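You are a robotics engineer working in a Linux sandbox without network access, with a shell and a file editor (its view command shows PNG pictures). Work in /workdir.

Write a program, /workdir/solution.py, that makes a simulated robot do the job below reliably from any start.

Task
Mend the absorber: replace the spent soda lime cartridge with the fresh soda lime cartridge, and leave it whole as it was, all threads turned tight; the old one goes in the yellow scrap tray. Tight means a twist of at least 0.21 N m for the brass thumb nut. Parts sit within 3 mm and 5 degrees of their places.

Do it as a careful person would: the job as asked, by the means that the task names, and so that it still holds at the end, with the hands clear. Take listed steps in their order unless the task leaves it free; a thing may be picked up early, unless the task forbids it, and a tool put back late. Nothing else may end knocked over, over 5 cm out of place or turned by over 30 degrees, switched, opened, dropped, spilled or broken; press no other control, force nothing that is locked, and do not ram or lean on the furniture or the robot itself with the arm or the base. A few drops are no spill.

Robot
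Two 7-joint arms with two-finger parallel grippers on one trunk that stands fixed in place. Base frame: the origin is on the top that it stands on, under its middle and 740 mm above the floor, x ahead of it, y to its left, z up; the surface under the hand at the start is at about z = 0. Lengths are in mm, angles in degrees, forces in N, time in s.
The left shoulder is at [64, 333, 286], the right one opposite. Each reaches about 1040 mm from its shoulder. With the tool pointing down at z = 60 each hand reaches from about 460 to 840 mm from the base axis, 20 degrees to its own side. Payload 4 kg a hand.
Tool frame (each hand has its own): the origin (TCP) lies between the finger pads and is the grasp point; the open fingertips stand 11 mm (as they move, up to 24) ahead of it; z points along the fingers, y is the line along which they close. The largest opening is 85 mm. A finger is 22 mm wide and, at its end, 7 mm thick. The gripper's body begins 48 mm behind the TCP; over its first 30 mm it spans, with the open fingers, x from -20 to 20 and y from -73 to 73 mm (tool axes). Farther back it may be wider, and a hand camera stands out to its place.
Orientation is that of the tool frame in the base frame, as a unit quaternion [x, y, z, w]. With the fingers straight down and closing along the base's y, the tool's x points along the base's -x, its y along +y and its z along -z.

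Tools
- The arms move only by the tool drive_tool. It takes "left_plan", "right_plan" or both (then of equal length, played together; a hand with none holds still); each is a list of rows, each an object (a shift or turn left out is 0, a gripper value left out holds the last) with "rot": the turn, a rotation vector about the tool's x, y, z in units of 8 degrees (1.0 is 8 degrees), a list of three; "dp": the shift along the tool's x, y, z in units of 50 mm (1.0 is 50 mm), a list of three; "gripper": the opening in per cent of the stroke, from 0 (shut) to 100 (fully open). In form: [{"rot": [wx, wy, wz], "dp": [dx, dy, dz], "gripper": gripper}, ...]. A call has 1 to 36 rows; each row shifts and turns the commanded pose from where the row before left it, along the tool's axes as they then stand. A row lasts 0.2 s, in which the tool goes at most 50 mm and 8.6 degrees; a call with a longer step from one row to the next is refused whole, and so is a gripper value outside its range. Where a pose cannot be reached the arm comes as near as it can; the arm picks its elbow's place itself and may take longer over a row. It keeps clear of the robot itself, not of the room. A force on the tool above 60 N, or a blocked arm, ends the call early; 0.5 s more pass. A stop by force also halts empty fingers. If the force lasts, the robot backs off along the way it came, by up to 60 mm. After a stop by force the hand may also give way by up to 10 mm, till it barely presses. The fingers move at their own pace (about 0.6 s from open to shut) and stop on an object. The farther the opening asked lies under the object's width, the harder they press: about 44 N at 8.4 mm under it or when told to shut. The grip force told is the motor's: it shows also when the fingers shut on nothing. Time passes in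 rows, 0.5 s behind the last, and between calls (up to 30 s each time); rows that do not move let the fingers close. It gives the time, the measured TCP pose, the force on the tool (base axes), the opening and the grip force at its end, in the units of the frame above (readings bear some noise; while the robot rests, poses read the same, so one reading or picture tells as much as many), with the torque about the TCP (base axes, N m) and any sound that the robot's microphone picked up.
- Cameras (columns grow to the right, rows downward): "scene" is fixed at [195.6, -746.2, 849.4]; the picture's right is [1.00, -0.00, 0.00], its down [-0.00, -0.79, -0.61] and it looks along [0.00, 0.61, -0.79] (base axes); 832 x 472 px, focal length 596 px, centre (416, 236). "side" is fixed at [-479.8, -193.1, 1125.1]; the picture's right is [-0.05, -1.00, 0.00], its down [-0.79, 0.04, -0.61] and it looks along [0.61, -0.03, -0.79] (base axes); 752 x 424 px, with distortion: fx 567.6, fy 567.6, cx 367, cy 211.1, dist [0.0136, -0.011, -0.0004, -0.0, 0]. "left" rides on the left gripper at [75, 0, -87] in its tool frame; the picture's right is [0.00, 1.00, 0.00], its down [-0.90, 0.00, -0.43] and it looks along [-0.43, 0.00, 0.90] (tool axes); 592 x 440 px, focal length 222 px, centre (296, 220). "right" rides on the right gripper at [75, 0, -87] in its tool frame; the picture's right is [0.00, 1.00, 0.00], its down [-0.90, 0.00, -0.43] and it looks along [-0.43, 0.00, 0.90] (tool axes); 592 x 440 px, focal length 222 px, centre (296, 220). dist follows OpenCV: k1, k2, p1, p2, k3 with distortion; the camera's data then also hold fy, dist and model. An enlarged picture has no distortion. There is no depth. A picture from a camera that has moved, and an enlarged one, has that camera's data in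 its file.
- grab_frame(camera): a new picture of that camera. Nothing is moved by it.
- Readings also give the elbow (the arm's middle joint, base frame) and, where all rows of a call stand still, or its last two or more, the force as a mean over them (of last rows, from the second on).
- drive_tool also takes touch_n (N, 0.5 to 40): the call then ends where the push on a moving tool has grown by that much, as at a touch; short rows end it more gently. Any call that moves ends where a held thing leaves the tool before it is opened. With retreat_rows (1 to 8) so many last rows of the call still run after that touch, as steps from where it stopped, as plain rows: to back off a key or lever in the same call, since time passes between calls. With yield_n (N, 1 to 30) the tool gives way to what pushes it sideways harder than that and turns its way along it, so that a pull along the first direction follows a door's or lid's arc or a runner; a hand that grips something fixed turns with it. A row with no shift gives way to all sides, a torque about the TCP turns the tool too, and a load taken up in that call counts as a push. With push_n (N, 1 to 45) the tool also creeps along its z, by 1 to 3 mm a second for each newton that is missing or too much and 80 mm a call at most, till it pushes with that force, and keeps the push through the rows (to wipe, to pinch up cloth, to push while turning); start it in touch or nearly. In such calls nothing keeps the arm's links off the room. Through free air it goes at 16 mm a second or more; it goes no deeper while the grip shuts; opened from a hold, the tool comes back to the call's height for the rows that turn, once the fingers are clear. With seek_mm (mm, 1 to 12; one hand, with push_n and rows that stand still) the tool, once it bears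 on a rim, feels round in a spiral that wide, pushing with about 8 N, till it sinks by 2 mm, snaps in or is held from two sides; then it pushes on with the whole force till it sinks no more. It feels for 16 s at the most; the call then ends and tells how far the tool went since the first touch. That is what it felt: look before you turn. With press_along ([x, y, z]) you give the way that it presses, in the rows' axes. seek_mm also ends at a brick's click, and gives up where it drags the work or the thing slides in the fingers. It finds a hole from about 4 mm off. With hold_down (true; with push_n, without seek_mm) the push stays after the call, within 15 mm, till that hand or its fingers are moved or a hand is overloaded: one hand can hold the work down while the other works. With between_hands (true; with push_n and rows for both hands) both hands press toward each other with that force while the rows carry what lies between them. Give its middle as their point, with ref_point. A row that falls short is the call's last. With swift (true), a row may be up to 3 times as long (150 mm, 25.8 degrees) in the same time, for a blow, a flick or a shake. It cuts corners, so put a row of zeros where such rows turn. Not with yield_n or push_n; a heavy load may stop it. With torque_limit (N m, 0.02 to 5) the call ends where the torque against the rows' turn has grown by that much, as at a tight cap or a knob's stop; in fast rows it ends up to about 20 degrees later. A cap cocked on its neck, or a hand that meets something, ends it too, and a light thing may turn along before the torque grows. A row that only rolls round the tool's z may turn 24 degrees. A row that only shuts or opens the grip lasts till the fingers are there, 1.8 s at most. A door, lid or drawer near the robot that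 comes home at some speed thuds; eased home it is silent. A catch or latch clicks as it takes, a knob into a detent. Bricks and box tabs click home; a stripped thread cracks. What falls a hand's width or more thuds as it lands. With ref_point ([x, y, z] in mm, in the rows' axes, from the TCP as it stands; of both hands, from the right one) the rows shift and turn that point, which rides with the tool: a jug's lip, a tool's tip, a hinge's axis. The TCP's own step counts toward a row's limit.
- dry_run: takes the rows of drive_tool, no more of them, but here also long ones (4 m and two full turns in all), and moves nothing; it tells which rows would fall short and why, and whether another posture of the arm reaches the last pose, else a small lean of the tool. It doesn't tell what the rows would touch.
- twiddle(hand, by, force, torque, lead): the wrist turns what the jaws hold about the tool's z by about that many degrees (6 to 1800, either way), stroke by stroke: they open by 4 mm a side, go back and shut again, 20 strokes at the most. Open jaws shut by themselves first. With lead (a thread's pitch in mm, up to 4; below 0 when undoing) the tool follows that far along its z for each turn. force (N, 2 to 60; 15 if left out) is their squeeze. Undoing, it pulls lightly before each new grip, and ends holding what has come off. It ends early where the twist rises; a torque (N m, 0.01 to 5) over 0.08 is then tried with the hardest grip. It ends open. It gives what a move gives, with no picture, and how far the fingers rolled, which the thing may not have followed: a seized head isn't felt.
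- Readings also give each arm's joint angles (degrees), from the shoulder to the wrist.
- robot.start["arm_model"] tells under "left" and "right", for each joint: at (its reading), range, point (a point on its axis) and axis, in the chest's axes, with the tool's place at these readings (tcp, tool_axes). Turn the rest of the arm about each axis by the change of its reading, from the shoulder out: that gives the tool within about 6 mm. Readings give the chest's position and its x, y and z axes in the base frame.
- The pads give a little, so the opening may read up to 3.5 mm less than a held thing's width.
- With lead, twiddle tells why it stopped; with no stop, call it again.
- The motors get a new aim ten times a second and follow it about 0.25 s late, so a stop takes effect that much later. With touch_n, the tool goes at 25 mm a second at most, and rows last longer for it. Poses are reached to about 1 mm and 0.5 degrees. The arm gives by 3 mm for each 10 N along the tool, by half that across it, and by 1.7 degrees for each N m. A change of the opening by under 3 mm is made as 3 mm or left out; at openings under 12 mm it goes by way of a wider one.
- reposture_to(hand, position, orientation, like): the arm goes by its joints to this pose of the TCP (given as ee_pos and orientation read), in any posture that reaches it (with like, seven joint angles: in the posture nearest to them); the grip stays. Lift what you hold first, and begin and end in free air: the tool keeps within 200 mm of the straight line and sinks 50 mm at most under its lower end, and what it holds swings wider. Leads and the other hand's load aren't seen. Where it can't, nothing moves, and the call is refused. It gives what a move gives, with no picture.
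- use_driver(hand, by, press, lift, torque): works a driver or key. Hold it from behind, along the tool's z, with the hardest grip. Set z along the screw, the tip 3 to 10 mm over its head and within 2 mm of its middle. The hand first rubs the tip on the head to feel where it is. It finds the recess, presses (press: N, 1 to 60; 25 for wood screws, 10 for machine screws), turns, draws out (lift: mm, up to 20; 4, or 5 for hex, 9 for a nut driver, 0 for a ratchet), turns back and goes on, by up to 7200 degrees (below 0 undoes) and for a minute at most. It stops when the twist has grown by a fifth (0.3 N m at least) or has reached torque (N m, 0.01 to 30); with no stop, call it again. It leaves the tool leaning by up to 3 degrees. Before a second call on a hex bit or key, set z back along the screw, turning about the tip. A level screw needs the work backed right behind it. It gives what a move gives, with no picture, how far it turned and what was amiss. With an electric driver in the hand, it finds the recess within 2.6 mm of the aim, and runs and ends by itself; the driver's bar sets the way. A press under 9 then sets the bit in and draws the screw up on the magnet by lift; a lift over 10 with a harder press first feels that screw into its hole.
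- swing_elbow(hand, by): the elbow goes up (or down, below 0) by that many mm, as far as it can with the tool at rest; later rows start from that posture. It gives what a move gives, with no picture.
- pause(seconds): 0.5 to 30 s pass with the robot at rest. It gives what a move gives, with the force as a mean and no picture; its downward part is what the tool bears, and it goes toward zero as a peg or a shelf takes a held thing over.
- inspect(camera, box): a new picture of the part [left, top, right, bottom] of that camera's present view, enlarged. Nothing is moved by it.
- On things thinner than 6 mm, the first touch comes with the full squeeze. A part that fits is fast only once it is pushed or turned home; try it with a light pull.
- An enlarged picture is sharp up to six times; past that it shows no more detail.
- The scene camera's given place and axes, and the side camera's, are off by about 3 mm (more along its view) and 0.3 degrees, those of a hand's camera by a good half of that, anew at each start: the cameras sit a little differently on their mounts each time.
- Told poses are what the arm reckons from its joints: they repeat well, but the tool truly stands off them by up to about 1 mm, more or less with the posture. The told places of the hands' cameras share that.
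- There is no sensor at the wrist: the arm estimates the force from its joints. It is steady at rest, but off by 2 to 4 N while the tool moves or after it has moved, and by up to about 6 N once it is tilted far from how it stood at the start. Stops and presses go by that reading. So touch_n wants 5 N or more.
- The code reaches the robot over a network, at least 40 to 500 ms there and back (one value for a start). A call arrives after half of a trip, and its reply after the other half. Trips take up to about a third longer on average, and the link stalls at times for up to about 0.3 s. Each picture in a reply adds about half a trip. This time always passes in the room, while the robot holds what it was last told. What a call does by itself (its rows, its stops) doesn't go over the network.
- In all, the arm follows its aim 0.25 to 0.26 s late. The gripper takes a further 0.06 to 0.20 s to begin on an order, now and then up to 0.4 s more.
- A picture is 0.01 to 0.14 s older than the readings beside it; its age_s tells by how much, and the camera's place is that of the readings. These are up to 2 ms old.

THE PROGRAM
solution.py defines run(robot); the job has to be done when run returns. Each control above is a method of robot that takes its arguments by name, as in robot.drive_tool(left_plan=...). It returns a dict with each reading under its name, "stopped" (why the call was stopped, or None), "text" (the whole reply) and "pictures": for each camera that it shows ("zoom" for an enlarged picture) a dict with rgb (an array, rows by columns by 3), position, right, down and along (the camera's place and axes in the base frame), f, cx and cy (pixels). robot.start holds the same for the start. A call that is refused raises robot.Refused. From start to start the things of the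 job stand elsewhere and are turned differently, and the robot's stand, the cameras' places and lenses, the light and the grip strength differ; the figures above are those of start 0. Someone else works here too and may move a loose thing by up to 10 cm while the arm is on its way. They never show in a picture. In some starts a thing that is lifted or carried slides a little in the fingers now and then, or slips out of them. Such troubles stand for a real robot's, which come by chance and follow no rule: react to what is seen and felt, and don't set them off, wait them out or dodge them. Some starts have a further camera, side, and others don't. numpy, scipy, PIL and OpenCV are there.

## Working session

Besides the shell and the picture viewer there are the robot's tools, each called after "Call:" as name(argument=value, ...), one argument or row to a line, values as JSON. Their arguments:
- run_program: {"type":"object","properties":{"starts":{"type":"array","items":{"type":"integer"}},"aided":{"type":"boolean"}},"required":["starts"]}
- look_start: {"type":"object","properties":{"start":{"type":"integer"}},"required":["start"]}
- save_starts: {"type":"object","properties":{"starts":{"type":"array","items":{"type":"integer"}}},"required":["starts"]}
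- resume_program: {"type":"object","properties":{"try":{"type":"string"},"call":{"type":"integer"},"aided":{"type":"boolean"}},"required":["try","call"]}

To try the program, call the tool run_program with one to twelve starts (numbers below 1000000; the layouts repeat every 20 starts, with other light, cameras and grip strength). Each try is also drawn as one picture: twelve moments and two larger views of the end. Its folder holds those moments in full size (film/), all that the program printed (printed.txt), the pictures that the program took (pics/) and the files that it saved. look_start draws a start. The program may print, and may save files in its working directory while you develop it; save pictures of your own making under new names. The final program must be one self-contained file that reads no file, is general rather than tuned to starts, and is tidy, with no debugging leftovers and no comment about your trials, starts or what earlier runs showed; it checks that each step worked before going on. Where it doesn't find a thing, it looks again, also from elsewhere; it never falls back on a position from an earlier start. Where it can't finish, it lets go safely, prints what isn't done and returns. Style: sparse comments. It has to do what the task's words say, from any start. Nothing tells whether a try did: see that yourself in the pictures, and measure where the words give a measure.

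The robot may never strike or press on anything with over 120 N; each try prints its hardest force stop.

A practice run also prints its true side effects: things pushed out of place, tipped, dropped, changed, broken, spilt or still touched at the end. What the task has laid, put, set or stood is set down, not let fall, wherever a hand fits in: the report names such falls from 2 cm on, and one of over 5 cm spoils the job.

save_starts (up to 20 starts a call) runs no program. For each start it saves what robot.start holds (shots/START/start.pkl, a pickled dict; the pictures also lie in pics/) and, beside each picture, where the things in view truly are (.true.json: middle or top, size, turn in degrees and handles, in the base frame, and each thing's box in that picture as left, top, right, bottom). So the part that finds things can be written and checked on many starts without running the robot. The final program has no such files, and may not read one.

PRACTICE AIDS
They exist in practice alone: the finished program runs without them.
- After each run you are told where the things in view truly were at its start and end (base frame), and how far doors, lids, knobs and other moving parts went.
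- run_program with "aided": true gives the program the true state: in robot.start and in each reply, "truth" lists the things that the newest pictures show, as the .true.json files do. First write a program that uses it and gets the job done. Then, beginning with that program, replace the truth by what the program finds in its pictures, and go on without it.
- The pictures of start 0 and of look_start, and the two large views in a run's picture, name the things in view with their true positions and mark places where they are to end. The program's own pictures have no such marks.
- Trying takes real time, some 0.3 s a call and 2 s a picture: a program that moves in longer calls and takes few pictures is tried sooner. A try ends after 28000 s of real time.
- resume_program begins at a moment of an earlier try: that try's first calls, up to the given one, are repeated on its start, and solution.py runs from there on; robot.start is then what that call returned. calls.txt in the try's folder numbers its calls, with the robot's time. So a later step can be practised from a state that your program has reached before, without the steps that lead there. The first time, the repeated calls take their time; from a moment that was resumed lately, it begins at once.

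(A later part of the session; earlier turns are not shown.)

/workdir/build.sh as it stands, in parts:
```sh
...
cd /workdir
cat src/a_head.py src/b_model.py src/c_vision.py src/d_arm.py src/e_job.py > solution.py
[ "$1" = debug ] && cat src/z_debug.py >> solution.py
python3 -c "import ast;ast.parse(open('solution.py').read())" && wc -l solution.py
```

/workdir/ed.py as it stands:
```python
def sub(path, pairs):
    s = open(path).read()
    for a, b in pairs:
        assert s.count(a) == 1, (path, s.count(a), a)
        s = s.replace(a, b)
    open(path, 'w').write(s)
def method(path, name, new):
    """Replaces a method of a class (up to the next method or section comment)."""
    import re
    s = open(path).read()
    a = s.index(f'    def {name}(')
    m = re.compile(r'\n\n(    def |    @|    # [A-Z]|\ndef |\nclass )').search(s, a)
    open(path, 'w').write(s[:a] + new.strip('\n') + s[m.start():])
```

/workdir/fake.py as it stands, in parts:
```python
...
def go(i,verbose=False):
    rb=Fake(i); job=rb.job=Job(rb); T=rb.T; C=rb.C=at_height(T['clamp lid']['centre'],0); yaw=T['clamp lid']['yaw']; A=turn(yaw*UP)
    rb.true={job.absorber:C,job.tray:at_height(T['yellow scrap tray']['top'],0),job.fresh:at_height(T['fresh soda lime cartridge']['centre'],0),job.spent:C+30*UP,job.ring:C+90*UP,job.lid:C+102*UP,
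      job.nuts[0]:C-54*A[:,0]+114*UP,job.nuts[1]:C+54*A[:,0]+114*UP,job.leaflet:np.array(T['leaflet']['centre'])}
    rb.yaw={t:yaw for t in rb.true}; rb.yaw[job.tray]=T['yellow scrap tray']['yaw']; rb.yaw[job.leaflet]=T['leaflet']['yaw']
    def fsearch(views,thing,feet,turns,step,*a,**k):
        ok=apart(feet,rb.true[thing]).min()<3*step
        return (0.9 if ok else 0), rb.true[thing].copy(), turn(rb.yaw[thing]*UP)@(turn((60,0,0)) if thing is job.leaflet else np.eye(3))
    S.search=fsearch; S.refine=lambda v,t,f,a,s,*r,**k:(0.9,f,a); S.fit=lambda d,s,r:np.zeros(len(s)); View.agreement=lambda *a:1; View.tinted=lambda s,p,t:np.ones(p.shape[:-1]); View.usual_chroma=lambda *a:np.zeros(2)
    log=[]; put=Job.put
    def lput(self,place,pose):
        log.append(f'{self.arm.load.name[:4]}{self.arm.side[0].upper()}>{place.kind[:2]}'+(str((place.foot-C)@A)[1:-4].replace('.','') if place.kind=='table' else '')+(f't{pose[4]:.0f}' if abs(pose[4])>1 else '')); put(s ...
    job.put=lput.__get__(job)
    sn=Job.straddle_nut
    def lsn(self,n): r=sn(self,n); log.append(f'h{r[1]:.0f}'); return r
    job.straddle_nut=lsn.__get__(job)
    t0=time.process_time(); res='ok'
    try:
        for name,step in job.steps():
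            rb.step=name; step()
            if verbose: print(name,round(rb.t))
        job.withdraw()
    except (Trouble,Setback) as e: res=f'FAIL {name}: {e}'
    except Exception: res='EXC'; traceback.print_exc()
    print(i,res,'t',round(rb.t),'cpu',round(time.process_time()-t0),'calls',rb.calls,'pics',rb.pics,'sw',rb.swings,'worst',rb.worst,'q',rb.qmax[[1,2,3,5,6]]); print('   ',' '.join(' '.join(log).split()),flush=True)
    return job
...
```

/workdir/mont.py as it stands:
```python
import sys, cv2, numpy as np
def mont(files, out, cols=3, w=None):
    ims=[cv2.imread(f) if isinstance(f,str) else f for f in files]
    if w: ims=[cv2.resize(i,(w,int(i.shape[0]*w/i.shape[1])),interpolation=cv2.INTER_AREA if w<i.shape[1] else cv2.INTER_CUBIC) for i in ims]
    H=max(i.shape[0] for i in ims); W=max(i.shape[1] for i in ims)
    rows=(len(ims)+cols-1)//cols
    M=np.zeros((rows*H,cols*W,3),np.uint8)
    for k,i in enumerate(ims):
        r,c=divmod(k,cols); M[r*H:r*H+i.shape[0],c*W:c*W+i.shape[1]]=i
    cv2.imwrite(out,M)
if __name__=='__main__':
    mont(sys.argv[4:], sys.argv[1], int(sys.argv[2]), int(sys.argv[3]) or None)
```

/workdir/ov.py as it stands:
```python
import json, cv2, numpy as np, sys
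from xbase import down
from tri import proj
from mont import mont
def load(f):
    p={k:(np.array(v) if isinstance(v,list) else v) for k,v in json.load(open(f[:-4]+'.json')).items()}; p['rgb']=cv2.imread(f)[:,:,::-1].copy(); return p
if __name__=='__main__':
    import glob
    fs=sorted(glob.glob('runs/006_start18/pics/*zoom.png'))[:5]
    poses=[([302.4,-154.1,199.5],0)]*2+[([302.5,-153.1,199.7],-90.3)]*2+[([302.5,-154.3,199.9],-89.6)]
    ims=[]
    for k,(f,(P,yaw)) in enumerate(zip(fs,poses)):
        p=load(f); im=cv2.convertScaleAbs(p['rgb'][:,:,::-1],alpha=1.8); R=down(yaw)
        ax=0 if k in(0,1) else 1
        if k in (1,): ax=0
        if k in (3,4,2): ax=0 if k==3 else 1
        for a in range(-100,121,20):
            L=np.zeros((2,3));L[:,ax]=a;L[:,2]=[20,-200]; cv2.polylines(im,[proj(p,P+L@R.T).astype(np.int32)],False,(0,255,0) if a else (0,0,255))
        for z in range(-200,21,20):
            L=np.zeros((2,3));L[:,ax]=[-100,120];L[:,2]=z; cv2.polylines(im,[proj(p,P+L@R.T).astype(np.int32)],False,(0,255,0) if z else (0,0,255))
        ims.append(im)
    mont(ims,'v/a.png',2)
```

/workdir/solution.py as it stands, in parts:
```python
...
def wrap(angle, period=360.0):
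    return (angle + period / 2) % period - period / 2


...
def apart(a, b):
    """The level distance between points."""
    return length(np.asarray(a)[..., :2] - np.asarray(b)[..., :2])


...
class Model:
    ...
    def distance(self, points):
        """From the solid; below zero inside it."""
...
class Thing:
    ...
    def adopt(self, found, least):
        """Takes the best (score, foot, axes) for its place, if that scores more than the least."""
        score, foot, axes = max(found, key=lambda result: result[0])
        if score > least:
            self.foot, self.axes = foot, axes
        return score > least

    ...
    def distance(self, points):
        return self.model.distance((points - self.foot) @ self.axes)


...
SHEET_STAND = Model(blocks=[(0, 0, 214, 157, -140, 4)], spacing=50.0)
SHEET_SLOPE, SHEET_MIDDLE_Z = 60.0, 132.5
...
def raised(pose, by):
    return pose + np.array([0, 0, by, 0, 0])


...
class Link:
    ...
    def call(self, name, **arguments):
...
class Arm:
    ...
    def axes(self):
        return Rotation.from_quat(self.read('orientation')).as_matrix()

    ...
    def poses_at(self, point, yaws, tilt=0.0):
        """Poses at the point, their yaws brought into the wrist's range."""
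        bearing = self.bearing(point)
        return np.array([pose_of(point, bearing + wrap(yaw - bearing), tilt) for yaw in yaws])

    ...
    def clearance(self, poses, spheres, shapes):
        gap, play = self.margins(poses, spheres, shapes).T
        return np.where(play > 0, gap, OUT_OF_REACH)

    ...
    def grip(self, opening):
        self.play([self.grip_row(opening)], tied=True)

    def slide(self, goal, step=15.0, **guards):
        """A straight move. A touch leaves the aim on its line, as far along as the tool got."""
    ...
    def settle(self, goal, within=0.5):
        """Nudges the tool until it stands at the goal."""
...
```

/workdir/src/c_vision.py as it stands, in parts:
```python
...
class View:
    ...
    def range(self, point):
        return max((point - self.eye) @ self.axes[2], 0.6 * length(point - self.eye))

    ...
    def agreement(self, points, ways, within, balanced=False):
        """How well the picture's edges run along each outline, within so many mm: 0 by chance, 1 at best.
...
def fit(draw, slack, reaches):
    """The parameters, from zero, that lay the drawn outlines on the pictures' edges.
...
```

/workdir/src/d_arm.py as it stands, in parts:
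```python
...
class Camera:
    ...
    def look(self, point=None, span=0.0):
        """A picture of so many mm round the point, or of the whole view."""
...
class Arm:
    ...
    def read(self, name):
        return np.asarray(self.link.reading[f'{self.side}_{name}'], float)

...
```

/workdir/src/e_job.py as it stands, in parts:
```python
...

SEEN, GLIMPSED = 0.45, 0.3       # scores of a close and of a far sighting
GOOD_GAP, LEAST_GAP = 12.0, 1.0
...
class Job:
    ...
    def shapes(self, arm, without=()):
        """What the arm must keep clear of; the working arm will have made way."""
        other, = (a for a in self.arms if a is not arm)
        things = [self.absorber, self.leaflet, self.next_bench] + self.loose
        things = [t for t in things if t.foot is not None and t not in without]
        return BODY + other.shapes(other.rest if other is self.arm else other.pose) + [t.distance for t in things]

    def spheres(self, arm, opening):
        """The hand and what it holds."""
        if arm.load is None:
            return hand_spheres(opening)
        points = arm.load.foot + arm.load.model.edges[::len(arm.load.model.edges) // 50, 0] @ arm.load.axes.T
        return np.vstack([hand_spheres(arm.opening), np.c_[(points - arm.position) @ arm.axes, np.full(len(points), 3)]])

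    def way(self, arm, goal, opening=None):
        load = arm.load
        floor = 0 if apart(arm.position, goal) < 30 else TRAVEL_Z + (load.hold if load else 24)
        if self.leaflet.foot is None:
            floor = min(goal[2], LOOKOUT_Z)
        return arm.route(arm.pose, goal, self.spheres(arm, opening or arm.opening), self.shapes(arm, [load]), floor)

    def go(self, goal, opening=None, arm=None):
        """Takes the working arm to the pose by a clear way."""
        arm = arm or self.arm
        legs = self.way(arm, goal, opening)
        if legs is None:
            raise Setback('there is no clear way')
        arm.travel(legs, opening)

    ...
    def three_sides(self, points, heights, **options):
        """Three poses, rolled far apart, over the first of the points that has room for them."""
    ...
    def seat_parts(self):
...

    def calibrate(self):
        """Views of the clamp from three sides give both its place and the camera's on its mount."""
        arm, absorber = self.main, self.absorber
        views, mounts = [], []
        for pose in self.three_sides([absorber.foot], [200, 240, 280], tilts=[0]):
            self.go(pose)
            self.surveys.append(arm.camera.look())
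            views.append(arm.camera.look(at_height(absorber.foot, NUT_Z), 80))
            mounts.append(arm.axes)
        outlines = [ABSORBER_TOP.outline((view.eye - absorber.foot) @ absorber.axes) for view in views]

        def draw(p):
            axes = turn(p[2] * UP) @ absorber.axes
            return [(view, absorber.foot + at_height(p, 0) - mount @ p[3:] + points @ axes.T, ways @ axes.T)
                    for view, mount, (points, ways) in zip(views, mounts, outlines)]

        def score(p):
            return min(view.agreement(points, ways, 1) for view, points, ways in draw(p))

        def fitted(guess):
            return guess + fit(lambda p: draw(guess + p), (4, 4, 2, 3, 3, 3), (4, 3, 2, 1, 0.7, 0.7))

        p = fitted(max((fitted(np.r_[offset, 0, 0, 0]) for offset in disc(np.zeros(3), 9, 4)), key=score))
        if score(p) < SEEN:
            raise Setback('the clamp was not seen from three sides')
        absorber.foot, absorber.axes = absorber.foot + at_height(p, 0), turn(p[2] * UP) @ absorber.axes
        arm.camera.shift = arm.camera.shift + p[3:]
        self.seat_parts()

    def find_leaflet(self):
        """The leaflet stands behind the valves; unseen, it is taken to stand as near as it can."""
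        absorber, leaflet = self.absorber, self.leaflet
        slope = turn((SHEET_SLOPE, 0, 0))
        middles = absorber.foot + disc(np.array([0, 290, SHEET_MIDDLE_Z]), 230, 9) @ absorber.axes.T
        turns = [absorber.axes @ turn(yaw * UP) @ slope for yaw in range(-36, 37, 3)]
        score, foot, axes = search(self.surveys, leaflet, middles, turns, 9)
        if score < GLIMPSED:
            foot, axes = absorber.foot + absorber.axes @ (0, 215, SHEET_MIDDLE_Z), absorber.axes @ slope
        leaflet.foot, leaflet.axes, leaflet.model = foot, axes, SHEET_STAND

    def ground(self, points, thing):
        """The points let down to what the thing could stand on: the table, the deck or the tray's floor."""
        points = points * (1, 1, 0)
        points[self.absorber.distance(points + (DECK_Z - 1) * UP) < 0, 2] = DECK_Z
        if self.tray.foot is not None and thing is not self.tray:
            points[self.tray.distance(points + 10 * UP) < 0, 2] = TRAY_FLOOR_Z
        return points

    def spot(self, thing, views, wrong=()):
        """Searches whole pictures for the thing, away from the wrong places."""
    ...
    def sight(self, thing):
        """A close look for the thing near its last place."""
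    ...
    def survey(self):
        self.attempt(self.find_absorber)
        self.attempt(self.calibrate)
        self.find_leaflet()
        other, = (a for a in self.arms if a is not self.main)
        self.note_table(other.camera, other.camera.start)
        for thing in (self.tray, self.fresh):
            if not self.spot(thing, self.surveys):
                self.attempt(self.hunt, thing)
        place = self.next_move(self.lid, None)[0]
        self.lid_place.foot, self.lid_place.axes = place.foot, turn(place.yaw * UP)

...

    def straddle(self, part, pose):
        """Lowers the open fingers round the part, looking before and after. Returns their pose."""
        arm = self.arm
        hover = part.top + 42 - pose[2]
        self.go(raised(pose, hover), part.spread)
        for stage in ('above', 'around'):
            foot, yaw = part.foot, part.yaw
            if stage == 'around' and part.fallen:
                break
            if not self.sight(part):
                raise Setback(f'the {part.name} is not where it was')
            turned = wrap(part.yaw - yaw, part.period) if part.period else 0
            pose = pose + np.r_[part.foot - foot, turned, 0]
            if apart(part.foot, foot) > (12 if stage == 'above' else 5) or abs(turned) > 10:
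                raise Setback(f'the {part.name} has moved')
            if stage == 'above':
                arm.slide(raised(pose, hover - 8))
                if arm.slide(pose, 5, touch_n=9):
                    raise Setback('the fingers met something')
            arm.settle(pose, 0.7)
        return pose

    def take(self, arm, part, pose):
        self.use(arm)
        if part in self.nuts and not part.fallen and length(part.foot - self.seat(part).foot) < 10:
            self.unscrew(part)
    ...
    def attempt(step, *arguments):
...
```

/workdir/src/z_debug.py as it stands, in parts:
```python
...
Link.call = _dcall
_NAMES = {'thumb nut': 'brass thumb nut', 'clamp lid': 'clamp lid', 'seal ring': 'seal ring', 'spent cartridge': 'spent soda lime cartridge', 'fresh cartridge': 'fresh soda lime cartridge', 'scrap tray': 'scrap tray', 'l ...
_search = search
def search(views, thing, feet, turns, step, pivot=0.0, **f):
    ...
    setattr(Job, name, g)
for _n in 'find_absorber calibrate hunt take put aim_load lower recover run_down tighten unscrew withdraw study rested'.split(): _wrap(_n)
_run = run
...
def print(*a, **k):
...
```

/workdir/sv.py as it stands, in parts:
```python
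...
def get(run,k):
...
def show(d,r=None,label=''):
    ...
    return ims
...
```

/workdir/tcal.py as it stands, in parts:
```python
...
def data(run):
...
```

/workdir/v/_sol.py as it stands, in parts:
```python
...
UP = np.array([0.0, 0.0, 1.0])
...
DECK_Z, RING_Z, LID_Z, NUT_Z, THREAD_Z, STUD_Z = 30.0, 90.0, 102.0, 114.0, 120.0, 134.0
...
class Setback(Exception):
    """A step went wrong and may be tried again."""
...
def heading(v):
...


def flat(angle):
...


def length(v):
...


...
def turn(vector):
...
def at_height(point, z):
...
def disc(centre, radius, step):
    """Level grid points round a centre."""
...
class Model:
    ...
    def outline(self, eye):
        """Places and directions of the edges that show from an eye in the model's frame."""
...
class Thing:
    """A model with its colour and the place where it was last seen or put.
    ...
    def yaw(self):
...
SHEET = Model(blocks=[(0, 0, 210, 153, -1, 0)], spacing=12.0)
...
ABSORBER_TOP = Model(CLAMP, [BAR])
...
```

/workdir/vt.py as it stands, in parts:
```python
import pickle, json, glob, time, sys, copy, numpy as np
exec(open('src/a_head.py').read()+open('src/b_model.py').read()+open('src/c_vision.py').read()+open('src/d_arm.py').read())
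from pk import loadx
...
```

```bash
cd /workdir && python3 - <<'E'
from ed import *
method('src/e_job.py','calibrate','''
    def calibrate(self):
        """Views of the clamp from three sides give both its place and the camera's on its mount."""
        arm, absorber = self.main, self.absorber
        views, mounts = [], []
        for pose in self.three_sides([absorber.foot], [200, 240, 280], tilts=[0]):
            self.go(pose)
            self.surveys.append(arm.camera.look())
            views.append(arm.camera.look(at_height(absorber.foot, NUT_Z), 80))
            mounts.append(arm.axes)
        score, absorber.foot, absorber.axes, shift = locate_clamp(views, mounts, absorber.foot, absorber.axes)
        if score < SEEN:
            raise Setback('the clamp was not seen from three sides')
        arm.camera.shift = arm.camera.shift + shift
        self.seat_parts()
''')
open('src/c_vision.py','a').write('''

def locate_clamp(views, mounts, foot, axes):
    """The (score, foot, axes, shift) on which the views agree, with the camera shifted on its mount."""
    clamp = Thing('clamp', ABSORBER_TOP, period=360)
    apparent = [search([view], clamp, disc(foot, 24, 2), [axes], 2, rise=3)[1] - foot for view in views]
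    rates = np.vstack([np.c_[np.diag([1, 1, 0]), -mount] for mount in mounts])
    guess = np.linalg.lstsq(rates, np.concatenate(apparent), rcond=None)[0]
    outlines = [clamp.model.outline((view.eye - foot) @ axes) for view in views]

    def placed(p):
        p = guess + p
        return foot + at_height(p, 0), turn(p[2] * UP) @ axes, p[3:]

    def draw(p):
        origin, turned, shift = placed(p)
        return [(view, origin - mount @ shift + points @ turned.T, ways @ turned.T)
                for view, mount, (points, ways) in zip(views, mounts, outlines)]

    values = fit(draw, (3, 3, 2, 3, 3, 3), (3, 2, 1.5, 1, 0.7, 0.7))
    return min(view.agreement(points, ways, 1) for view, points, ways in draw(values)), *placed(values)
''')
sub('src/z_debug.py',[("'absorber': 'clamp lid'}","'absorber': 'clamp lid', 'clamp': 'clamp lid'}")])
E
cat > tcal2.py <<'E'
from tcal import *
rng=np.random.default_rng(0)
for run in sys.argv[1:]:
    try: foot,axes,views,mounts=data(run)
    except Exception as e: print(run,'-'); continue
    t=time.process_time(); r=locate_clamp(views,mounts,foot,axes); t=time.process_time()-t; worst=[1,0,0]
    for k in range(4):
        d=rng.normal(0,3,3); vs=[]
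        for v,m in zip(views,mounts):
            import copy; w=copy.copy(v); w.eye=v.eye+m@d; vs.append(w)
        r2=locate_clamp(vs,mounts,foot+8*flat(rng.uniform(0,360)),turn(rng.uniform(-2,2)*UP)@axes)
        worst=[min(worst[0],r2[0]),max(worst[1],length(r2[1]-r[1])),max(worst[2],length(r2[3]+d-r[3]))]
    print(run[5:],round(r[0],2),r[1][:2],round(heading(r[2][:,0]),1),r[3],'| worst',np.array(worst),f'{t:.1f}s')
E
(python3 tcal2.py runs/013_start* runs/014_start*  > v/c1.txt &); python3 tcal2.py runs/015_start* runs/012_start*; sleep 8; cat v/c1.txt; grep -B6 "fresh cartridge v1 score 0.4" runs/015_start108/log.txt | sed 's/  */ /g' | cut -c1-130;  grep -h "clamp lid v1 score\|^> .*clamp" runs/015_start107/log.txt | sed 's/  */ /g' | cut -c1-100
```

```text
015_start100 0.77 [ 207.43 -189.14] -45.0 [ 1.73 -0.49 -2.59] | worst [0.76 0.04 0.06] 0.5s
015_start102 0.75 [ 263.07 -179.41] -89.8 [-2.97  0.08 -1.41] | worst [0.75 0.01 0.06] 0.5s
015_start103 0.76 [ 136.14 -117.71] -45.0 [ 2.53 -0.3  -3.68] | worst [0.76 0.09 0.18] 0.5s
015_start104 0.8 [ 207.79 -118.43] -44.6 [-0.57  1.65 -2.74] | worst [0.79 0.03 0.07] 0.6s
015_start106 0.76 [ 242.17 -152.95] -44.9 [ 4.39  2.3  -3.97] | worst [0.75 0.02 0.06] 0.6s
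015_start107 0.77 [ 263.14 -180.32] -90.1 [ 1.23  0.01 -0.22] | worst [0.76 0.05 0.11] 0.5s
015_start108 0.76 [ 212.43 -129.85] -90.0 [-0.29 -0.65  4.53] | worst [0.76 0.05 0.13] 0.5s
015_start112 0.75 [ 212.81 -129.25] -90.0 [ 1.56  0.72 -5.17] | worst [0.75 0.06 0.13] 0.5s
015_start113 0.8 [ 171.92 -223.55] -45.0 [-0.89 -1.74  0.24] | worst [0.8  0.02 0.03] 0.6s
015_start115 0.78 [170.64 -82.26] -45.1 [ 1.85  0.76 -4.09] | worst [0.77 0.02 0.05] 0.6s
015_start117 0.77 [ 263.05 -180.28] -90.0 [ 1.47  0.55 -0.4 ] | worst [0.76 0.04 0.1 ] 0.5s
015_start119 0.79 [270.57 181.92] -135.2 [ 0.95 -0.67  0.26] | worst [0.79 0.03 0.05] 0.6s
012_start11 0.79 [270.93 182.01] -135.2 [ 2.22  0.12 -3.59] | worst [0.64 0.93 3.74] 0.6s
012_start20 0.8 [ 206.97 -189.35] -44.9 [-0.02  0.84  1.91] | worst [0.78 0.03 0.15] 0.5s
012_start42 0.75 [ 263.38 -179.97] -90.1 [1.63 0.36 2.05] | worst [0.75 0.04 0.12] 0.5s
012_start43 0.77 [ 137.16 -118.53] -45.0 [ 0.45 -1.29  1.25] | worst [0.77 0.04 0.05] 0.6s
012_start44 0.79 [ 207.35 -117.61] -45.0 [ 1.71  1.21 -2.22] | worst [0.77 0.03 0.04] 0.6s
012_start46 0.78 [ 242.41 -154.23] -45.0 [-0.53  0.61  0.02] | worst [0.78 0.03 0.08] 0.5s
012_start47 0.78 [ 262.72 -179.34] -90.1 [-0.03 -1.5  -1.46] | worst [0.77 0.09 0.08] 0.7s
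012_start48 0.78 [ 213.61 -130.46] -90.0 [-0.74 -0.4  -1.64] | worst [0.78 0.03 0.08] 0.6s
012_start52 0.76 [ 213.25 -130.51] -90.2 [ 0.24 -0.83 -0.67] | worst [0.76 0.04 0.11] 0.5s
012_start53 0.79 [ 172.48 -224.92] -44.9 [-0.91  0.83  2.2 ] | worst [0.79 0.01 0.07] 0.5s
012_start55 0.8 [170.96 -83.09] -45.1 [1.   0.45 2.3 ] | worst [0.8  0.03 0.06] 0.5s
012_start59 0.79 [270.75 181.99] -134.9 [-0.03  0.96 -1.27] | worst [0.77 0.04 0.13] 0.5s
013_start47 0.77 [ 262.65 -179.34] -90.1 [-0.09 -1.47 -1.54] | worst [0.77 0.02 0.15] 0.5s
013_start53 0.79 [ 172.19 -224.8 ] -44.9 [-0.56  0.97  1.89] | worst [0.78 0.02 0.09] 0.5s
013_start55 0.79 [170.97 -83.29] -45.1 [0.94 0.54 2.28] | worst [0.79 0.04 0.07] 0.5s
013_start61 0.78 [172.81 -82.21] -45.2 [ 2.49 -1.34 -1.93] | worst [0.77 0.04 0.02] 0.6s
013_start65 0.79 [ 207.51 -118.72] -44.9 [-0.06  1.08 -0.94] | worst [0.77 0.03 0.06] 0.5s
013_start69 0.79 [ 241.08 -154.28] -44.9 [-0.11  0.85 -1.33] | worst [0.79 0.04 0.12] 0.5s
013_start70 0.8 [ 241.37 -223.24] -44.8 [-0.1  -0.74  0.64] | worst [0.79 0.02 0.07] 0.5s
013_start74 0.77 [171.7  -83.17] -44.9 [ 2.73 -0.65 -2.55] | worst [0.76 0.04 0.05] 0.6s
013_start76 0.78 [171.52 -82.33] -44.8 [ 3.44  1.57 -4.1 ] | worst [0.7  0.54 1.21] 0.6s
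013_start77 0.78 [ 262.97 -179.96] -90.1 [-0.37  1.2  -2.61] | worst [0.77 0.03 0.05] 0.5s
013_start78 0.8 [ 242.94 -152.81] -45.2 [-1.   -1.02 -2.85] | worst [0.79 0.02 0.1 ] 0.5s
013_start83 0.77 [ 135.58 -118.05] -45.3 [ 1.22  2.24 -0.16] | worst [0.78 0.02 0.09] 0.5s
014_start1 0.78 [170.77 -82.69] -45.1 [-0.95  1.09 -0.32] | worst [0.77 0.01 0.1 ] 0.5s
014_start10 0.8 [ 242.33 -223.61] -44.9 [-1.03  0.46 -0.04] | worst [0.79 0.02 0.16] 0.5s
014_start11 0.79 [271.22 181.92] -135.1 [ 2.34  0.05 -3.46] | worst [0.78 0.03 0.09] 0.6s
014_start14 0.79 [171.49 -83.18] -44.9 [ 0.64 -1.45 -2.37] | worst [0.79 0.02 0.07] 0.5s
014_start16 0.77 [171.37 -82.99] -44.9 [ 0.92  0.15 -0.23] | worst [0.76 0.04 0.12] 0.5s
014_start17 0.77 [ 263.25 -179.06] -89.9 [ 0.27 -1.63  2.01] | worst [0.66 0.62 1.42] 0.5s
014_start18 0.79 [ 242.79 -154.46] -45.1 [ 1.02  1.73 -5.19] | worst [0.78 0.02 0.2 ] 0.6s
014_start20 0.79 [ 206.8  -189.32] -44.9 [-0.12  0.99  1.85] | worst [0.78 0.01 0.05] 0.6s
014_start27 0.77 [ 261.94 -178.95] -89.9 [-0.17  0.06 -1.8 ] | worst [0.77 0.03 0.07] 0.5s
014_start33 0.8 [ 171.06 -224.29] -44.9 [-0.59  0.53  0.57] | worst [0.79 0.05 0.1 ] 0.5s
014_start5 0.79 [ 208.09 -118.35] -44.9 [-0.91  1.49  1.15] | worst [0.78 0.01 0.04] 0.7s
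014_start9 0.78 [ 243.18 -153.31] -45.1 [ 0.2  -0.05 -0.07] | worst [0.77 0.02 0.06] 0.5s
> put seat[ 212.4 -129.8 30.0] [ 212.4 -129.8 82.0 -75.1 -12.0]
#175 t452 drive l n12 g[] -> [ 213.7 -130.0 196.9 -74.8 -12.1] w55.8 F[-1.0 0.6 -1.8] Mz0.01 q3 -25 
#176 t454 swing l n0 g[] {'by': 20.76} -> [ 213.5 -129.7 197.3 -74.6 -12.0] w55.8 F[ 0.6 0.2 -3.3] Mz0.11 q3 -16 
> aim_load seat[ 212.4 -129.8 30.0]
#177 inspect left
 H0 0.68 off [-0.1 0.1 -0.3]
 S28 fresh cartridge v1 score 0.46 [ 211.5 -126.1 145.6] yaw-59.9 lean7.4 cpu0.3 
> take clamp lid [ 263.1 -180.3 140.5 -90.1 0.0]
 S13 clamp lid v1 score 0.61 [ 263.0 -180.2 101.5] yaw89.1 lean0.0 cpu0.1 
 S14 clamp lid v1 score 0.54 [ 263.8 -178.6 100.7] yaw89.2 lean0.0 cpu0.1 
 S15 clamp lid v1 score 0.72 [ 137.8 -163.7 25.3] yaw90.3 lean0.1 cpu0.3 
 S16 clamp lid v1 score 0.81 [ 137.7 -164.5 0.0] yaw90.5 lean0.0 cpu0.3 
> take clamp lid [ 137.7 -164.5 38.5 -89.5 0.0]
 S39 clamp lid v1 score 0.81 [ 137.4 -164.3 0.0] yaw90.5 lean0.0 cpu0.3 
 S40 clamp lid v1 score 0.76 [ 137.6 -164.0 0.0] yaw90.5 lean0.0 cpu0.3 
 S41 clamp lid v1 score 0.68 [ 263.9 -180.2 145.7] yaw89.6 lean0.1 cpu0.2 
 S42 clamp lid v1 score 0.61 [ 262.8 -178.3 100.6] yaw89.9 lean0.0 cpu0.1 
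```

```bash
cd /workdir && cat > marg.py <<'E'
import re,glob,collections,numpy as np,sys
D=collections.defaultdict(list)
for f in sum([glob.glob(f'runs/{r}_start*/log.txt') for r in sys.argv[1:]],[]):
    ctx='';k=0
    for l in open(f):
        if l.startswith('PRINT') and 'done' not in l: break
        if l.startswith('> '): ctx=l.split()[1]; k=0
        m=re.match(r'\s+S(\d+) (\w+).* v(\d) score (\S+) \[(.*?)\]',l)
        if m:
            k+=1; z=float(m[5].split()[2]); D[m[2],ctx,min(k,3),'hi' if z>25 else 'lo'].append((float(m[4]),f[5:-8]+':'+m[1]))
        m=re.match(r'\s+H0 (\S+)',l)
        if m: D['H0',ctx,0,''].append((float(m[1]),f[5:-8]))
for k in sorted(D):
    v=sorted(D[k]); print(*k,'n',len(v),'med',v[len(v)//2][0],'low',*[f'{a}' for a,b in v[:4]],v[0][1],v[min(1,len(v)-1)][1])
E
python3 marg.py 013 014 015
```

```text
H0 aim_load 0  n 237 med 0.8 low 0.12 0.27 0.4 0.44 013_start69 014_start10
absorber find_absorber 1 lo n 36 med 0.84 low 0.81 0.82 0.82 0.82 014_start18:1 013_start47:1
clamp aim_load 1 hi n 24 med 0.73 low 0.63 0.68 0.68 0.69 013_start74:36 015_start104:36
clamp aim_load 1 lo n 25 med 0.73 low 0.69 0.7 0.7 0.71 014_start9:16 014_start18:15
clamp aim_load 2 lo n 1 med 0.77 low 0.77 015_start115:18 015_start115:18
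clamp lower 1 hi n 16 med 0.61 low 0.57 0.59 0.59 0.6 015_start103:37 013_start74:37
clamp lower 1 lo n 33 med 0.82 low 0.77 0.78 0.79 0.79 015_start113:17 013_start65:16
clamp take 1 hi n 33 med 0.61 low 0.57 0.6 0.6 0.6 013_start55:14 013_start74:13
clamp take 1 lo n 16 med 0.82 low 0.77 0.79 0.8 0.8 015_start113:39 015_start104:34
clamp take 2 hi n 33 med 0.56 low 0.49 0.49 0.51 0.52 013_start61:15 014_start9:15
clamp take 2 lo n 16 med 0.79 low 0.75 0.76 0.76 0.77 015_start113:40 015_start104:35
fresh aim_load 1 hi n 18 med 0.75 low 0.46 0.68 0.71 0.72 015_start108:28 015_start112:29
fresh aim_load 2 hi n 1 med 0.53 low 0.53 013_start69:31 013_start69:31
fresh calibrate 3 lo n 34 med 0.81 low 0.73 0.75 0.75 0.76 014_start17:4 013_start47:4
fresh lower 1 hi n 18 med 0.67 low 0.61 0.61 0.62 0.62 015_start100:29 015_start113:34
fresh take 1 lo n 20 med 0.75 low 0.03 0.07 0.71 0.73 013_start61:27 015_start119:26
fresh take 2 lo n 18 med 0.75 low 0.67 0.7 0.72 0.73 013_start74:27 013_start69:29
leaflet calibrate 1 hi n 34 med 0.62 low 0.23 0.4 0.46 0.46 013_start77:2 014_start9:2
scrap calibrate 2 lo n 34 med 0.78 low 0.59 0.61 0.64 0.65 014_start33:3 014_start10:3
scrap put 1 lo n 20 med 0.83 low 0.61 0.62 0.65 0.69 015_start117:24 015_start108:23
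seal aim_load 1 hi n 27 med 0.87 low 0.83 0.84 0.84 0.85 013_start83:34 013_start47:37
seal aim_load 1 lo n 22 med 0.91 low 0.87 0.87 0.87 0.88 013_start47:20 014_start14:19
seal lower 1 hi n 16 med 0.85 low 0.81 0.82 0.82 0.83 013_start53:37 013_start47:38
seal lower 1 lo n 33 med 0.96 low 0.93 0.93 0.94 0.94 013_start47:21 013_start55:21
seal take 1 hi n 33 med 0.91 low 0.84 0.87 0.88 0.88 013_start53:17 014_start14:17
seal take 1 lo n 18 med 0.96 low 0.0 0.0 0.94 0.94 013_start76:31 013_start77:31
seal take 2 hi n 33 med 0.85 low 0.8 0.8 0.81 0.82 013_start53:18 013_start76:19
seal take 2 lo n 16 med 0.94 low 0.91 0.93 0.93 0.93 013_start47:36 013_start55:32
spent aim_load 1 hi n 21 med 0.92 low 0.55 0.63 0.88 0.88 013_start78:24 013_start69:26
spent aim_load 1 lo n 5 med 0.9 low 0.89 0.9 0.9 0.92 013_start47:24 014_start27:23
spent aim_load 2 lo n 1 med 0.89 low 0.89 015_start107:24 015_start107:24
spent lower 1 lo n 26 med 0.96 low 0.83 0.89 0.89 0.92 013_start77:26 015_start108:25
spent take 1 hi n 32 med 0.92 low 0.84 0.85 0.85 0.85 013_start69:23 013_start77:22
spent take 1 lo n 6 med 0.96 low 0.86 0.9 0.96 0.96 014_start33:26 014_start27:25
spent take 2 hi n 32 med 0.88 low 0.77 0.8 0.81 0.82 014_start9:23 014_start17:22
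spent take 2 lo n 6 med 0.95 low 0.74 0.76 0.95 0.95 014_start27:26 014_start33:27
thumb aim_load 1 hi n 88 med 0.82 low 0.49 0.56 0.61 0.66 013_start83:49 015_start103:7
thumb aim_load 1 lo n 7 med 0.81 low 0.8 0.8 0.8 0.81 015_start112:7 015_start115:12
thumb aim_load 2 hi n 20 med 0.83 low 0.66 0.78 0.79 0.8 013_start83:8 014_start1:12
thumb aim_load 2 lo n 1 med 0.83 low 0.83 013_start55:8 013_start55:8
thumb lower 1 hi n 28 med 0.82 low 0.79 0.79 0.79 0.79 013_start83:50 015_start103:48
thumb lower 1 lo n 67 med 0.86 low 0.73 0.8 0.81 0.82 015_start100:48 013_start74:8
thumb run_down 1 hi n 28 med 0.83 low 0.79 0.79 0.8 0.81 015_start107:54 015_start112:50
thumb run_down 2 hi n 28 med 0.77 low 0.73 0.74 0.74 0.74 013_start53:54 013_start55:44
thumb run_down 3 hi n 28 med 0.67 low 0.6 0.64 0.64 0.65 015_start108:51 013_start47:56
thumb take 1 lo n 31 med 0.86 low 0.73 0.82 0.83 0.84 015_start100:45 013_start74:38
thumb take 2 lo n 31 med 0.82 low 0.49 0.69 0.74 0.75 013_start55:47 015_start103:39
thumb tighten 1 hi n 42 med 0.84 low 0.81 0.81 0.82 0.82 013_start53:62 015_start112:59
thumb tighten 2 hi n 42 med 0.76 low 0.67 0.69 0.69 0.7 013_start74:56 013_start55:57
thumb tighten 3 hi n 42 med 0.7 low 0.66 0.67 0.67 0.67 013_start53:58 013_start53:61
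thumb unscrew 1 hi n 67 med 0.83 low 0.79 0.79 0.8 0.8 014_start11:5 015_start119:9
thumb unscrew 2 hi n 67 med 0.74 low 0.63 0.64 0.65 0.66 014_start11:6 013_start74:6
```

```bash
cd /workdir && grep -h "leaflet v" runs/013_start*/log.txt runs/014_start*/log.txt runs/012_start*/log.txt | sed 's/  */ /g' | sort -k5 -n | head -6; python3 - <<'E'
import sys; sys.argv=['x']
from sv import *
ims=[]
for run in ('013_start77','014_start9'):
    d=get(run,2); d['thing'].model=SHEET; ims+=show(d)
mont(ims,'v/a.png',4)
E
```

```text
 S2 leaflet v4 score 0.23 [ 496.6 -312.7 132.5] yaw-115.8 lean60.0 cpu1.1 true [557.0, -248.0] z0.0 yaw-106.0 tilt0
 S2 leaflet v4 score 0.40 [442.2 57.2 132.5] yaw-37.4 lean60.0 cpu1.6 true [447.0, 72.0] z0.0 yaw-44.0 tilt0
 S2 leaflet v4 score 0.46 [ 539.6 -246.0 132.5] yaw-104.4 lean60.0 cpu1.5 true [557.0, -248.0] z0.0 yaw-106.0 tilt0
 S2 leaflet v4 score 0.48 [500.2 18.4 132.5] yaw-116.5 lean60.0 cpu1.8 true [513.0, 12.0] z0.0 yaw-119.0 tilt0
 S2 leaflet v4 score 0.50 [ 558.0 -187.2 132.5] yaw-95.2 lean60.0 cpu1.0 true [569.0, -194.0] z0.0 yaw-97.0 tilt0
 S2 leaflet v4 score 0.50 [422.1 -4.4 132.5] yaw-43.1 lean60.0 cpu1.6 true [429.0, 8.0] z0.0 yaw-48.0 tilt0
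```

View /workdir/v/a.png

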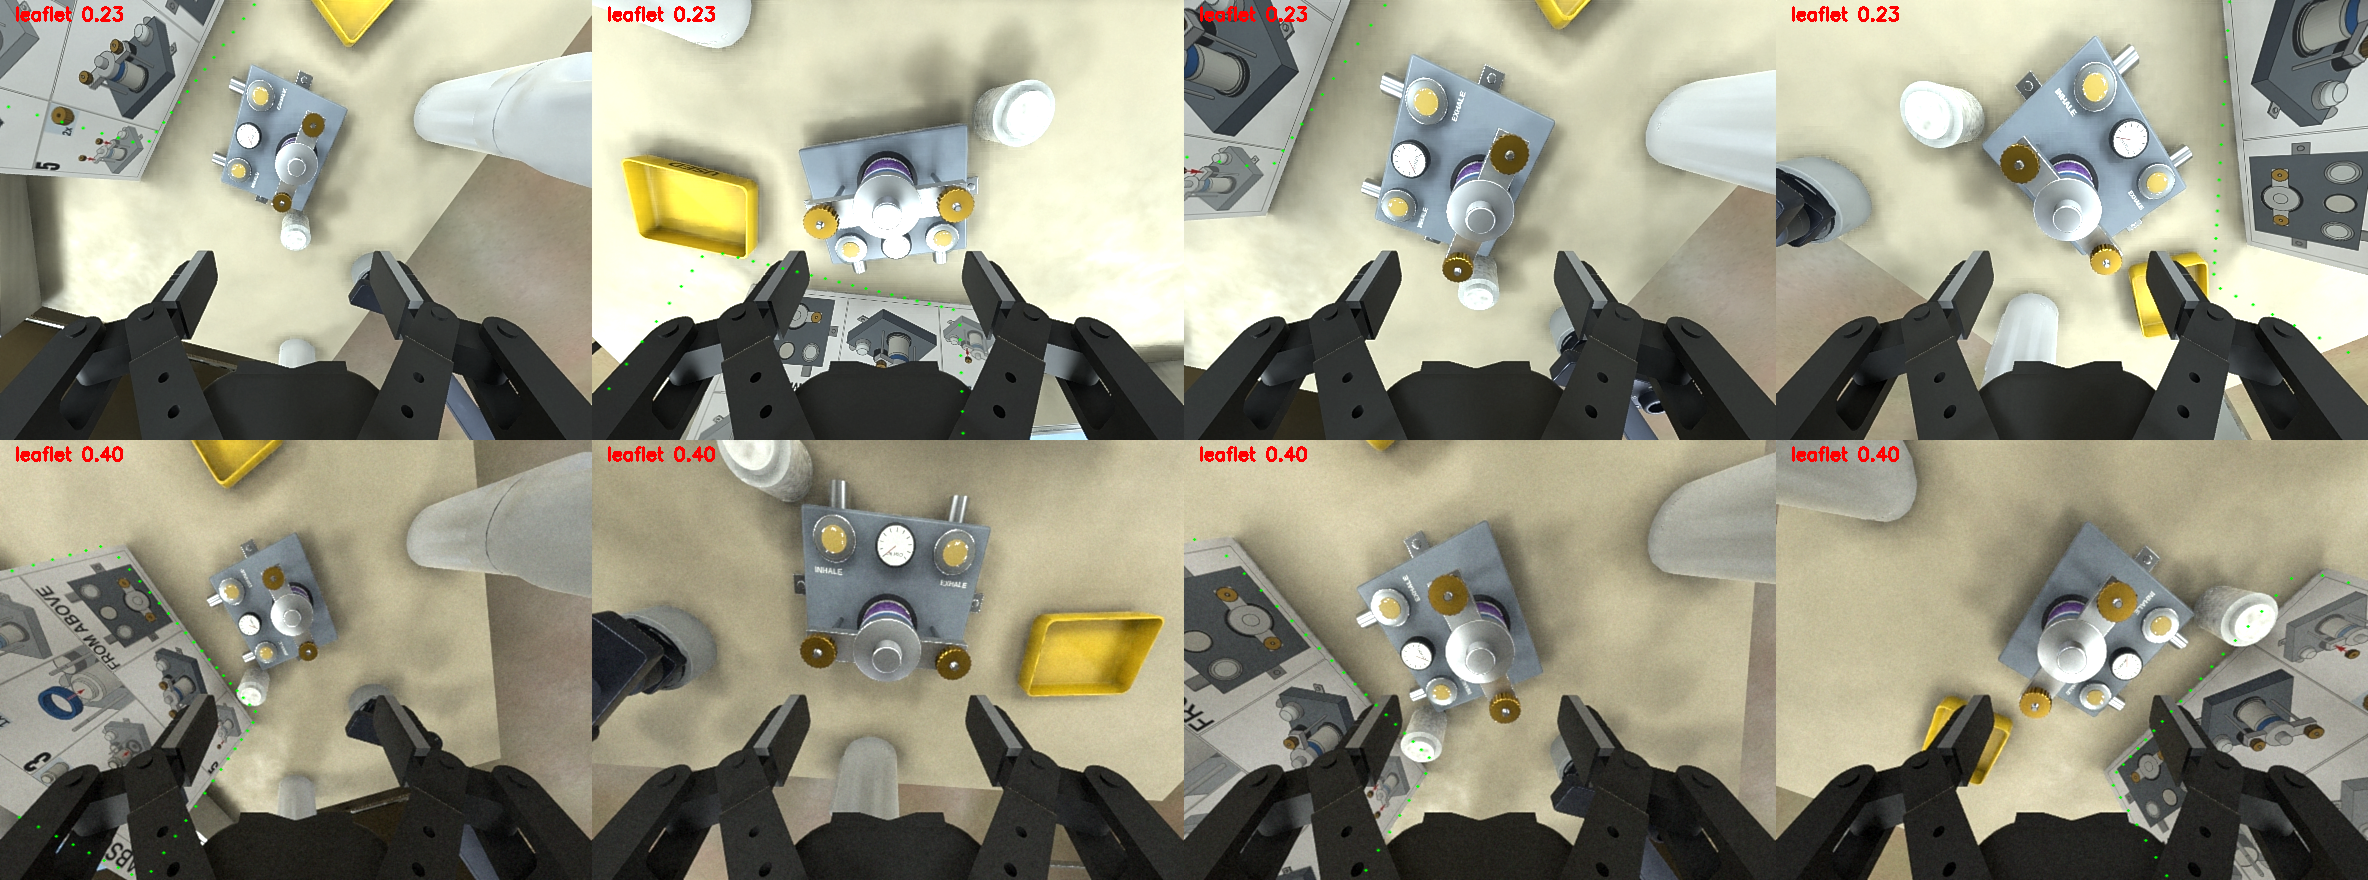

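```bash
cd /workdir && python3 - <<'E'
import re,glob,json,numpy as np
out=[]
for f in glob.glob('runs/01[1-5]_start*/log.txt'):
    s=int(re.search(r'start(\d+)',f)[1]); m=re.search(r'leaflet v\d score (\S+) \[(.*?)\] yaw(\S+)',open(f).read())
    if not m: continue
    t=[t for g in glob.glob(f'shots/{s%20}/pics/*.true.json') for t in json.load(open(g))['things'] if t['name']=='leaflet' and t['yaw']<0][0]
    a=np.radians(t['yaw']); d=np.array(m[2].split(),float)[:2]-t['centre'][:2]
    out.append((float(m[1]),round(d@[np.cos(a),np.sin(a)]),round(d@[-np.sin(a),np.cos(a)]+20),round(float(m[3])-t['yaw'])))
print(sorted(out))
E
```

```text
[(0.23, 79, -20, -10), (0.29, -17, -6, -6), (0.4, 7, 6, 7), (0.46, 3, 3, 2), (0.46, 11, 2, 0), (0.48, 1, 6, 2), (0.5, -5, 8, 2), (0.5, 5, 7, 5), (0.52, -2, 7, 3), (0.54, -2, 6, 0), (0.55, -6, 4, 0), (0.55, 8, 2, 0), (0.55, 10, 5, 0), (0.57, -3, 1, 0), (0.57, 2, 5, 0), (0.58, -2, 4, 0), (0.61, 0, 2, -1), (0.61, 1, 2, -1), (0.61, 3, 1, 0), (0.62, -4, 4, 0), (0.62, -4, 4, 0), (0.62, -1, 7, 2), (0.62, 4, 3, 0), (0.63, -5, 4, 0), (0.63, 0, 3, 0), (0.64, -5, 4, 0), (0.65, -1, 2, 0), (0.65, -1, 5, 0), (0.65, 2, 1, 0), (0.65, 2, 1, 0), (0.65, 3, 2, 0), (0.66, -1, 2, 0), (0.66, 3, 4, 0), (0.66, 3, 4, 0), (0.67, 4, 1, 0), (0.68, 1, 0, 0), (0.69, 2, 0, 0), (0.71, -5, 3, 0), (0.71, 0, -1, 0), (0.72, -1, 3, 0), (0.72, -1, 4, 0), (0.72, -1, 4, 0), (0.73, -2, 4, 0), (0.74, 0, -1, 0), (0.74, 0, 2, 0), (0.74, 2, 1, 0), (0.74, 2, 3, 1), (0.75, 0, -1, 0), (0.75, 1, 2, 0), (0.77, -1, 0, 0), (0.77, -1, 0, 0), (0.79, -1, 0, 0)]
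```

```bash
cd /workdir && python3 - <<'E'
from ed import *
method('src/e_job.py','find_leaflet','''
    def find_leaflet(self):
        """The leaflet stands behind the valves; if it shows from nowhere, the hands keep out of that space."""
        absorber, leaflet = self.absorber, self.leaflet
        slope = turn((SHEET_SLOPE, 0, 0))
        middles = absorber.foot + disc(np.array([0, 290, SHEET_MIDDLE_Z]), 230, 9) @ absorber.axes.T
        turns = [absorber.axes @ turn(yaw * UP) @ slope for yaw in range(-36, 37, 3)]
        stands = np.linspace(absorber.foot + 250 * absorber.axes[:, 1], absorber.foot, 4)
        found = search(self.surveys, leaflet, middles, turns, 9)
        for pose in self.three_sides(stands, [400, 350]):
            if found[0] > CLEARLY_SEEN:
                break
            self.go(pose)
            self.surveys.append(self.arm.camera.look())
            found = search(self.surveys, leaflet, middles, turns, 9)
        if not leaflet.adopt([found], GLIMPSED):
            leaflet.foot = absorber.foot + absorber.axes @ (0, 215, SHEET_MIDDLE_Z)
            leaflet.axes = absorber.axes @ slope
        leaflet.model = SHEET_STAND
''')
sub('src/e_job.py',[("SEEN, GLIMPSED = 0.45, 0.3       # scores of a close and of a far sighting","CLEARLY_SEEN, SEEN, GLIMPSED = 0.55, 0.45, 0.3"),
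("        self.find_leaflet()\n","        self.attempt(self.find_leaflet)\n")])
method('src/e_job.py','straddle','''
    def straddle(self, part, pose):
        """Lowers the open fingers round the part, looking before and after. Returns their pose."""
        arm, foot, yaw = self.arm, part.foot, part.yaw

        def followed(most):
            turned = wrap(part.yaw - yaw, part.period) if part.period else 0
            if apart(part.foot, foot) > most or abs(turned) > 10:
                raise Setback(f'the {part.name} has moved')
            return pose + np.r_[part.foot - foot, turned, 0]

        hover = part.top + 42 - pose[2]
        self.go(raised(pose, hover), part.spread)
        if not self.sight(part):
            raise Setback(f'the {part.name} is not where it was')
        pose, foot, yaw = followed(12), part.foot, part.yaw
        arm.slide(raised(pose, hover - 8))
        if arm.slide(pose, 5, touch_n=9):
            raise Setback('the fingers met something')
        arm.settle(pose, 0.7)
        if not part.fallen and self.sight(part):
            pose = followed(5)
            arm.settle(pose, 0.7)
        return pose
''')
sub('src/z_debug.py',[("'find_absorber calibrate hunt","'find_absorber calibrate find_leaflet hunt")])
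E
cat > src/z_inject.py <<'E'

# ---- TEST: lets some parts go once on their way
_put0 = Job.put; _let = set(); CLEARLY_SEEN = 0.7
def _put(self, place, pose):
    arm, part = self.arm, self.arm.load
    seed = int(abs(self.absorber.foot[0]) * 1000)
    chosen = [[self.fresh, self.ring], [self.spent, self.lid], [self.ring, self.nuts[0]], [self.lid, self.nuts[1]]][seed % 4]
    if place.kind != 'table' and part not in _let and part in chosen:
        _let.add(part)
        rng = np.random.default_rng(seed + len(_let))
        for _ in range(60):
            u = rng.uniform(0.0, 0.8); point = arm.position * (1 - u) + pose[:3] * u
            tilt = rng.choice([46, 46, 40, -34, 0]) if part.most_lean > 90 else arm.pose[4] + rng.uniform(-15, 15)
            z = rng.uniform(15, 45) + part.hold + 30 * (self.absorber.distance(at_height(point, 20)) < 20)
            poses = arm.poses_at(at_height(point, z), arm.pose[3] + rng.uniform(-90, 90, 8), tilt)
            poses = poses[arm.clearance(poses, self.spheres(arm, arm.opening), self.shapes(arm, [part])) > 8]
            if len(poses) and apart(point, arm.shoulder) > 330 and self.way(arm, poses[0]):
                self.go(poses[0]); arm.grip(part.spread); self.link.call('pause', seconds=1)
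                raise Setback('LET GO')
    return _put0(self, place, pose)
Job.put = _put
E
sed -i 's/S.fit=lambda d,s,r:np.zeros(len(s));/S.fit=lambda d,s,r:np.zeros(len(s)); S.locate_clamp=lambda v,m,f,a:(0.9,f,a,np.zeros(3));/' fake.py; python3 fake.py 13 11 | cut -c1-150; ./build.sh debug && cat src/z_inject.py >> solution.py && python3 -c "import solution"; grep -n "def sight" -A9 src/e_job.py | head -3
```

```text
13 ok t 962 cpu 18 calls 363 pics 67 sw 7 worst (40, 'up', 'left', 'seat the fresh car') q [ 69.  47. 138. 105. 142.]
    h80 thumL>ta-153 127 h100 thumL>ta115 165 clamL>ta178 76 sealL>ta216 242 spenL>ta216 344 spenR>trt-12 fresL>set-12 sealL>se clamL>se thumL>se h80 
11 ok t 924 cpu 15 calls 341 pics 63 sw 12 worst (56, 'base', 'right', 'seat the fresh car') q [ 67.  63. 138.  96. 156.]
    h100 thumR>ta -51 -102 h100 thumR>ta165 64 clamR>ta 140 -115 sealR>ta140 165 spenL>tr fresR>set-12 sealR>se clamR>se thumR>se h100 thumR>se h100 h
1674 solution.py
232:    def sight(self, thing):
233-        """A close look for the thing near its last place."""
234-        model = thing.model
```

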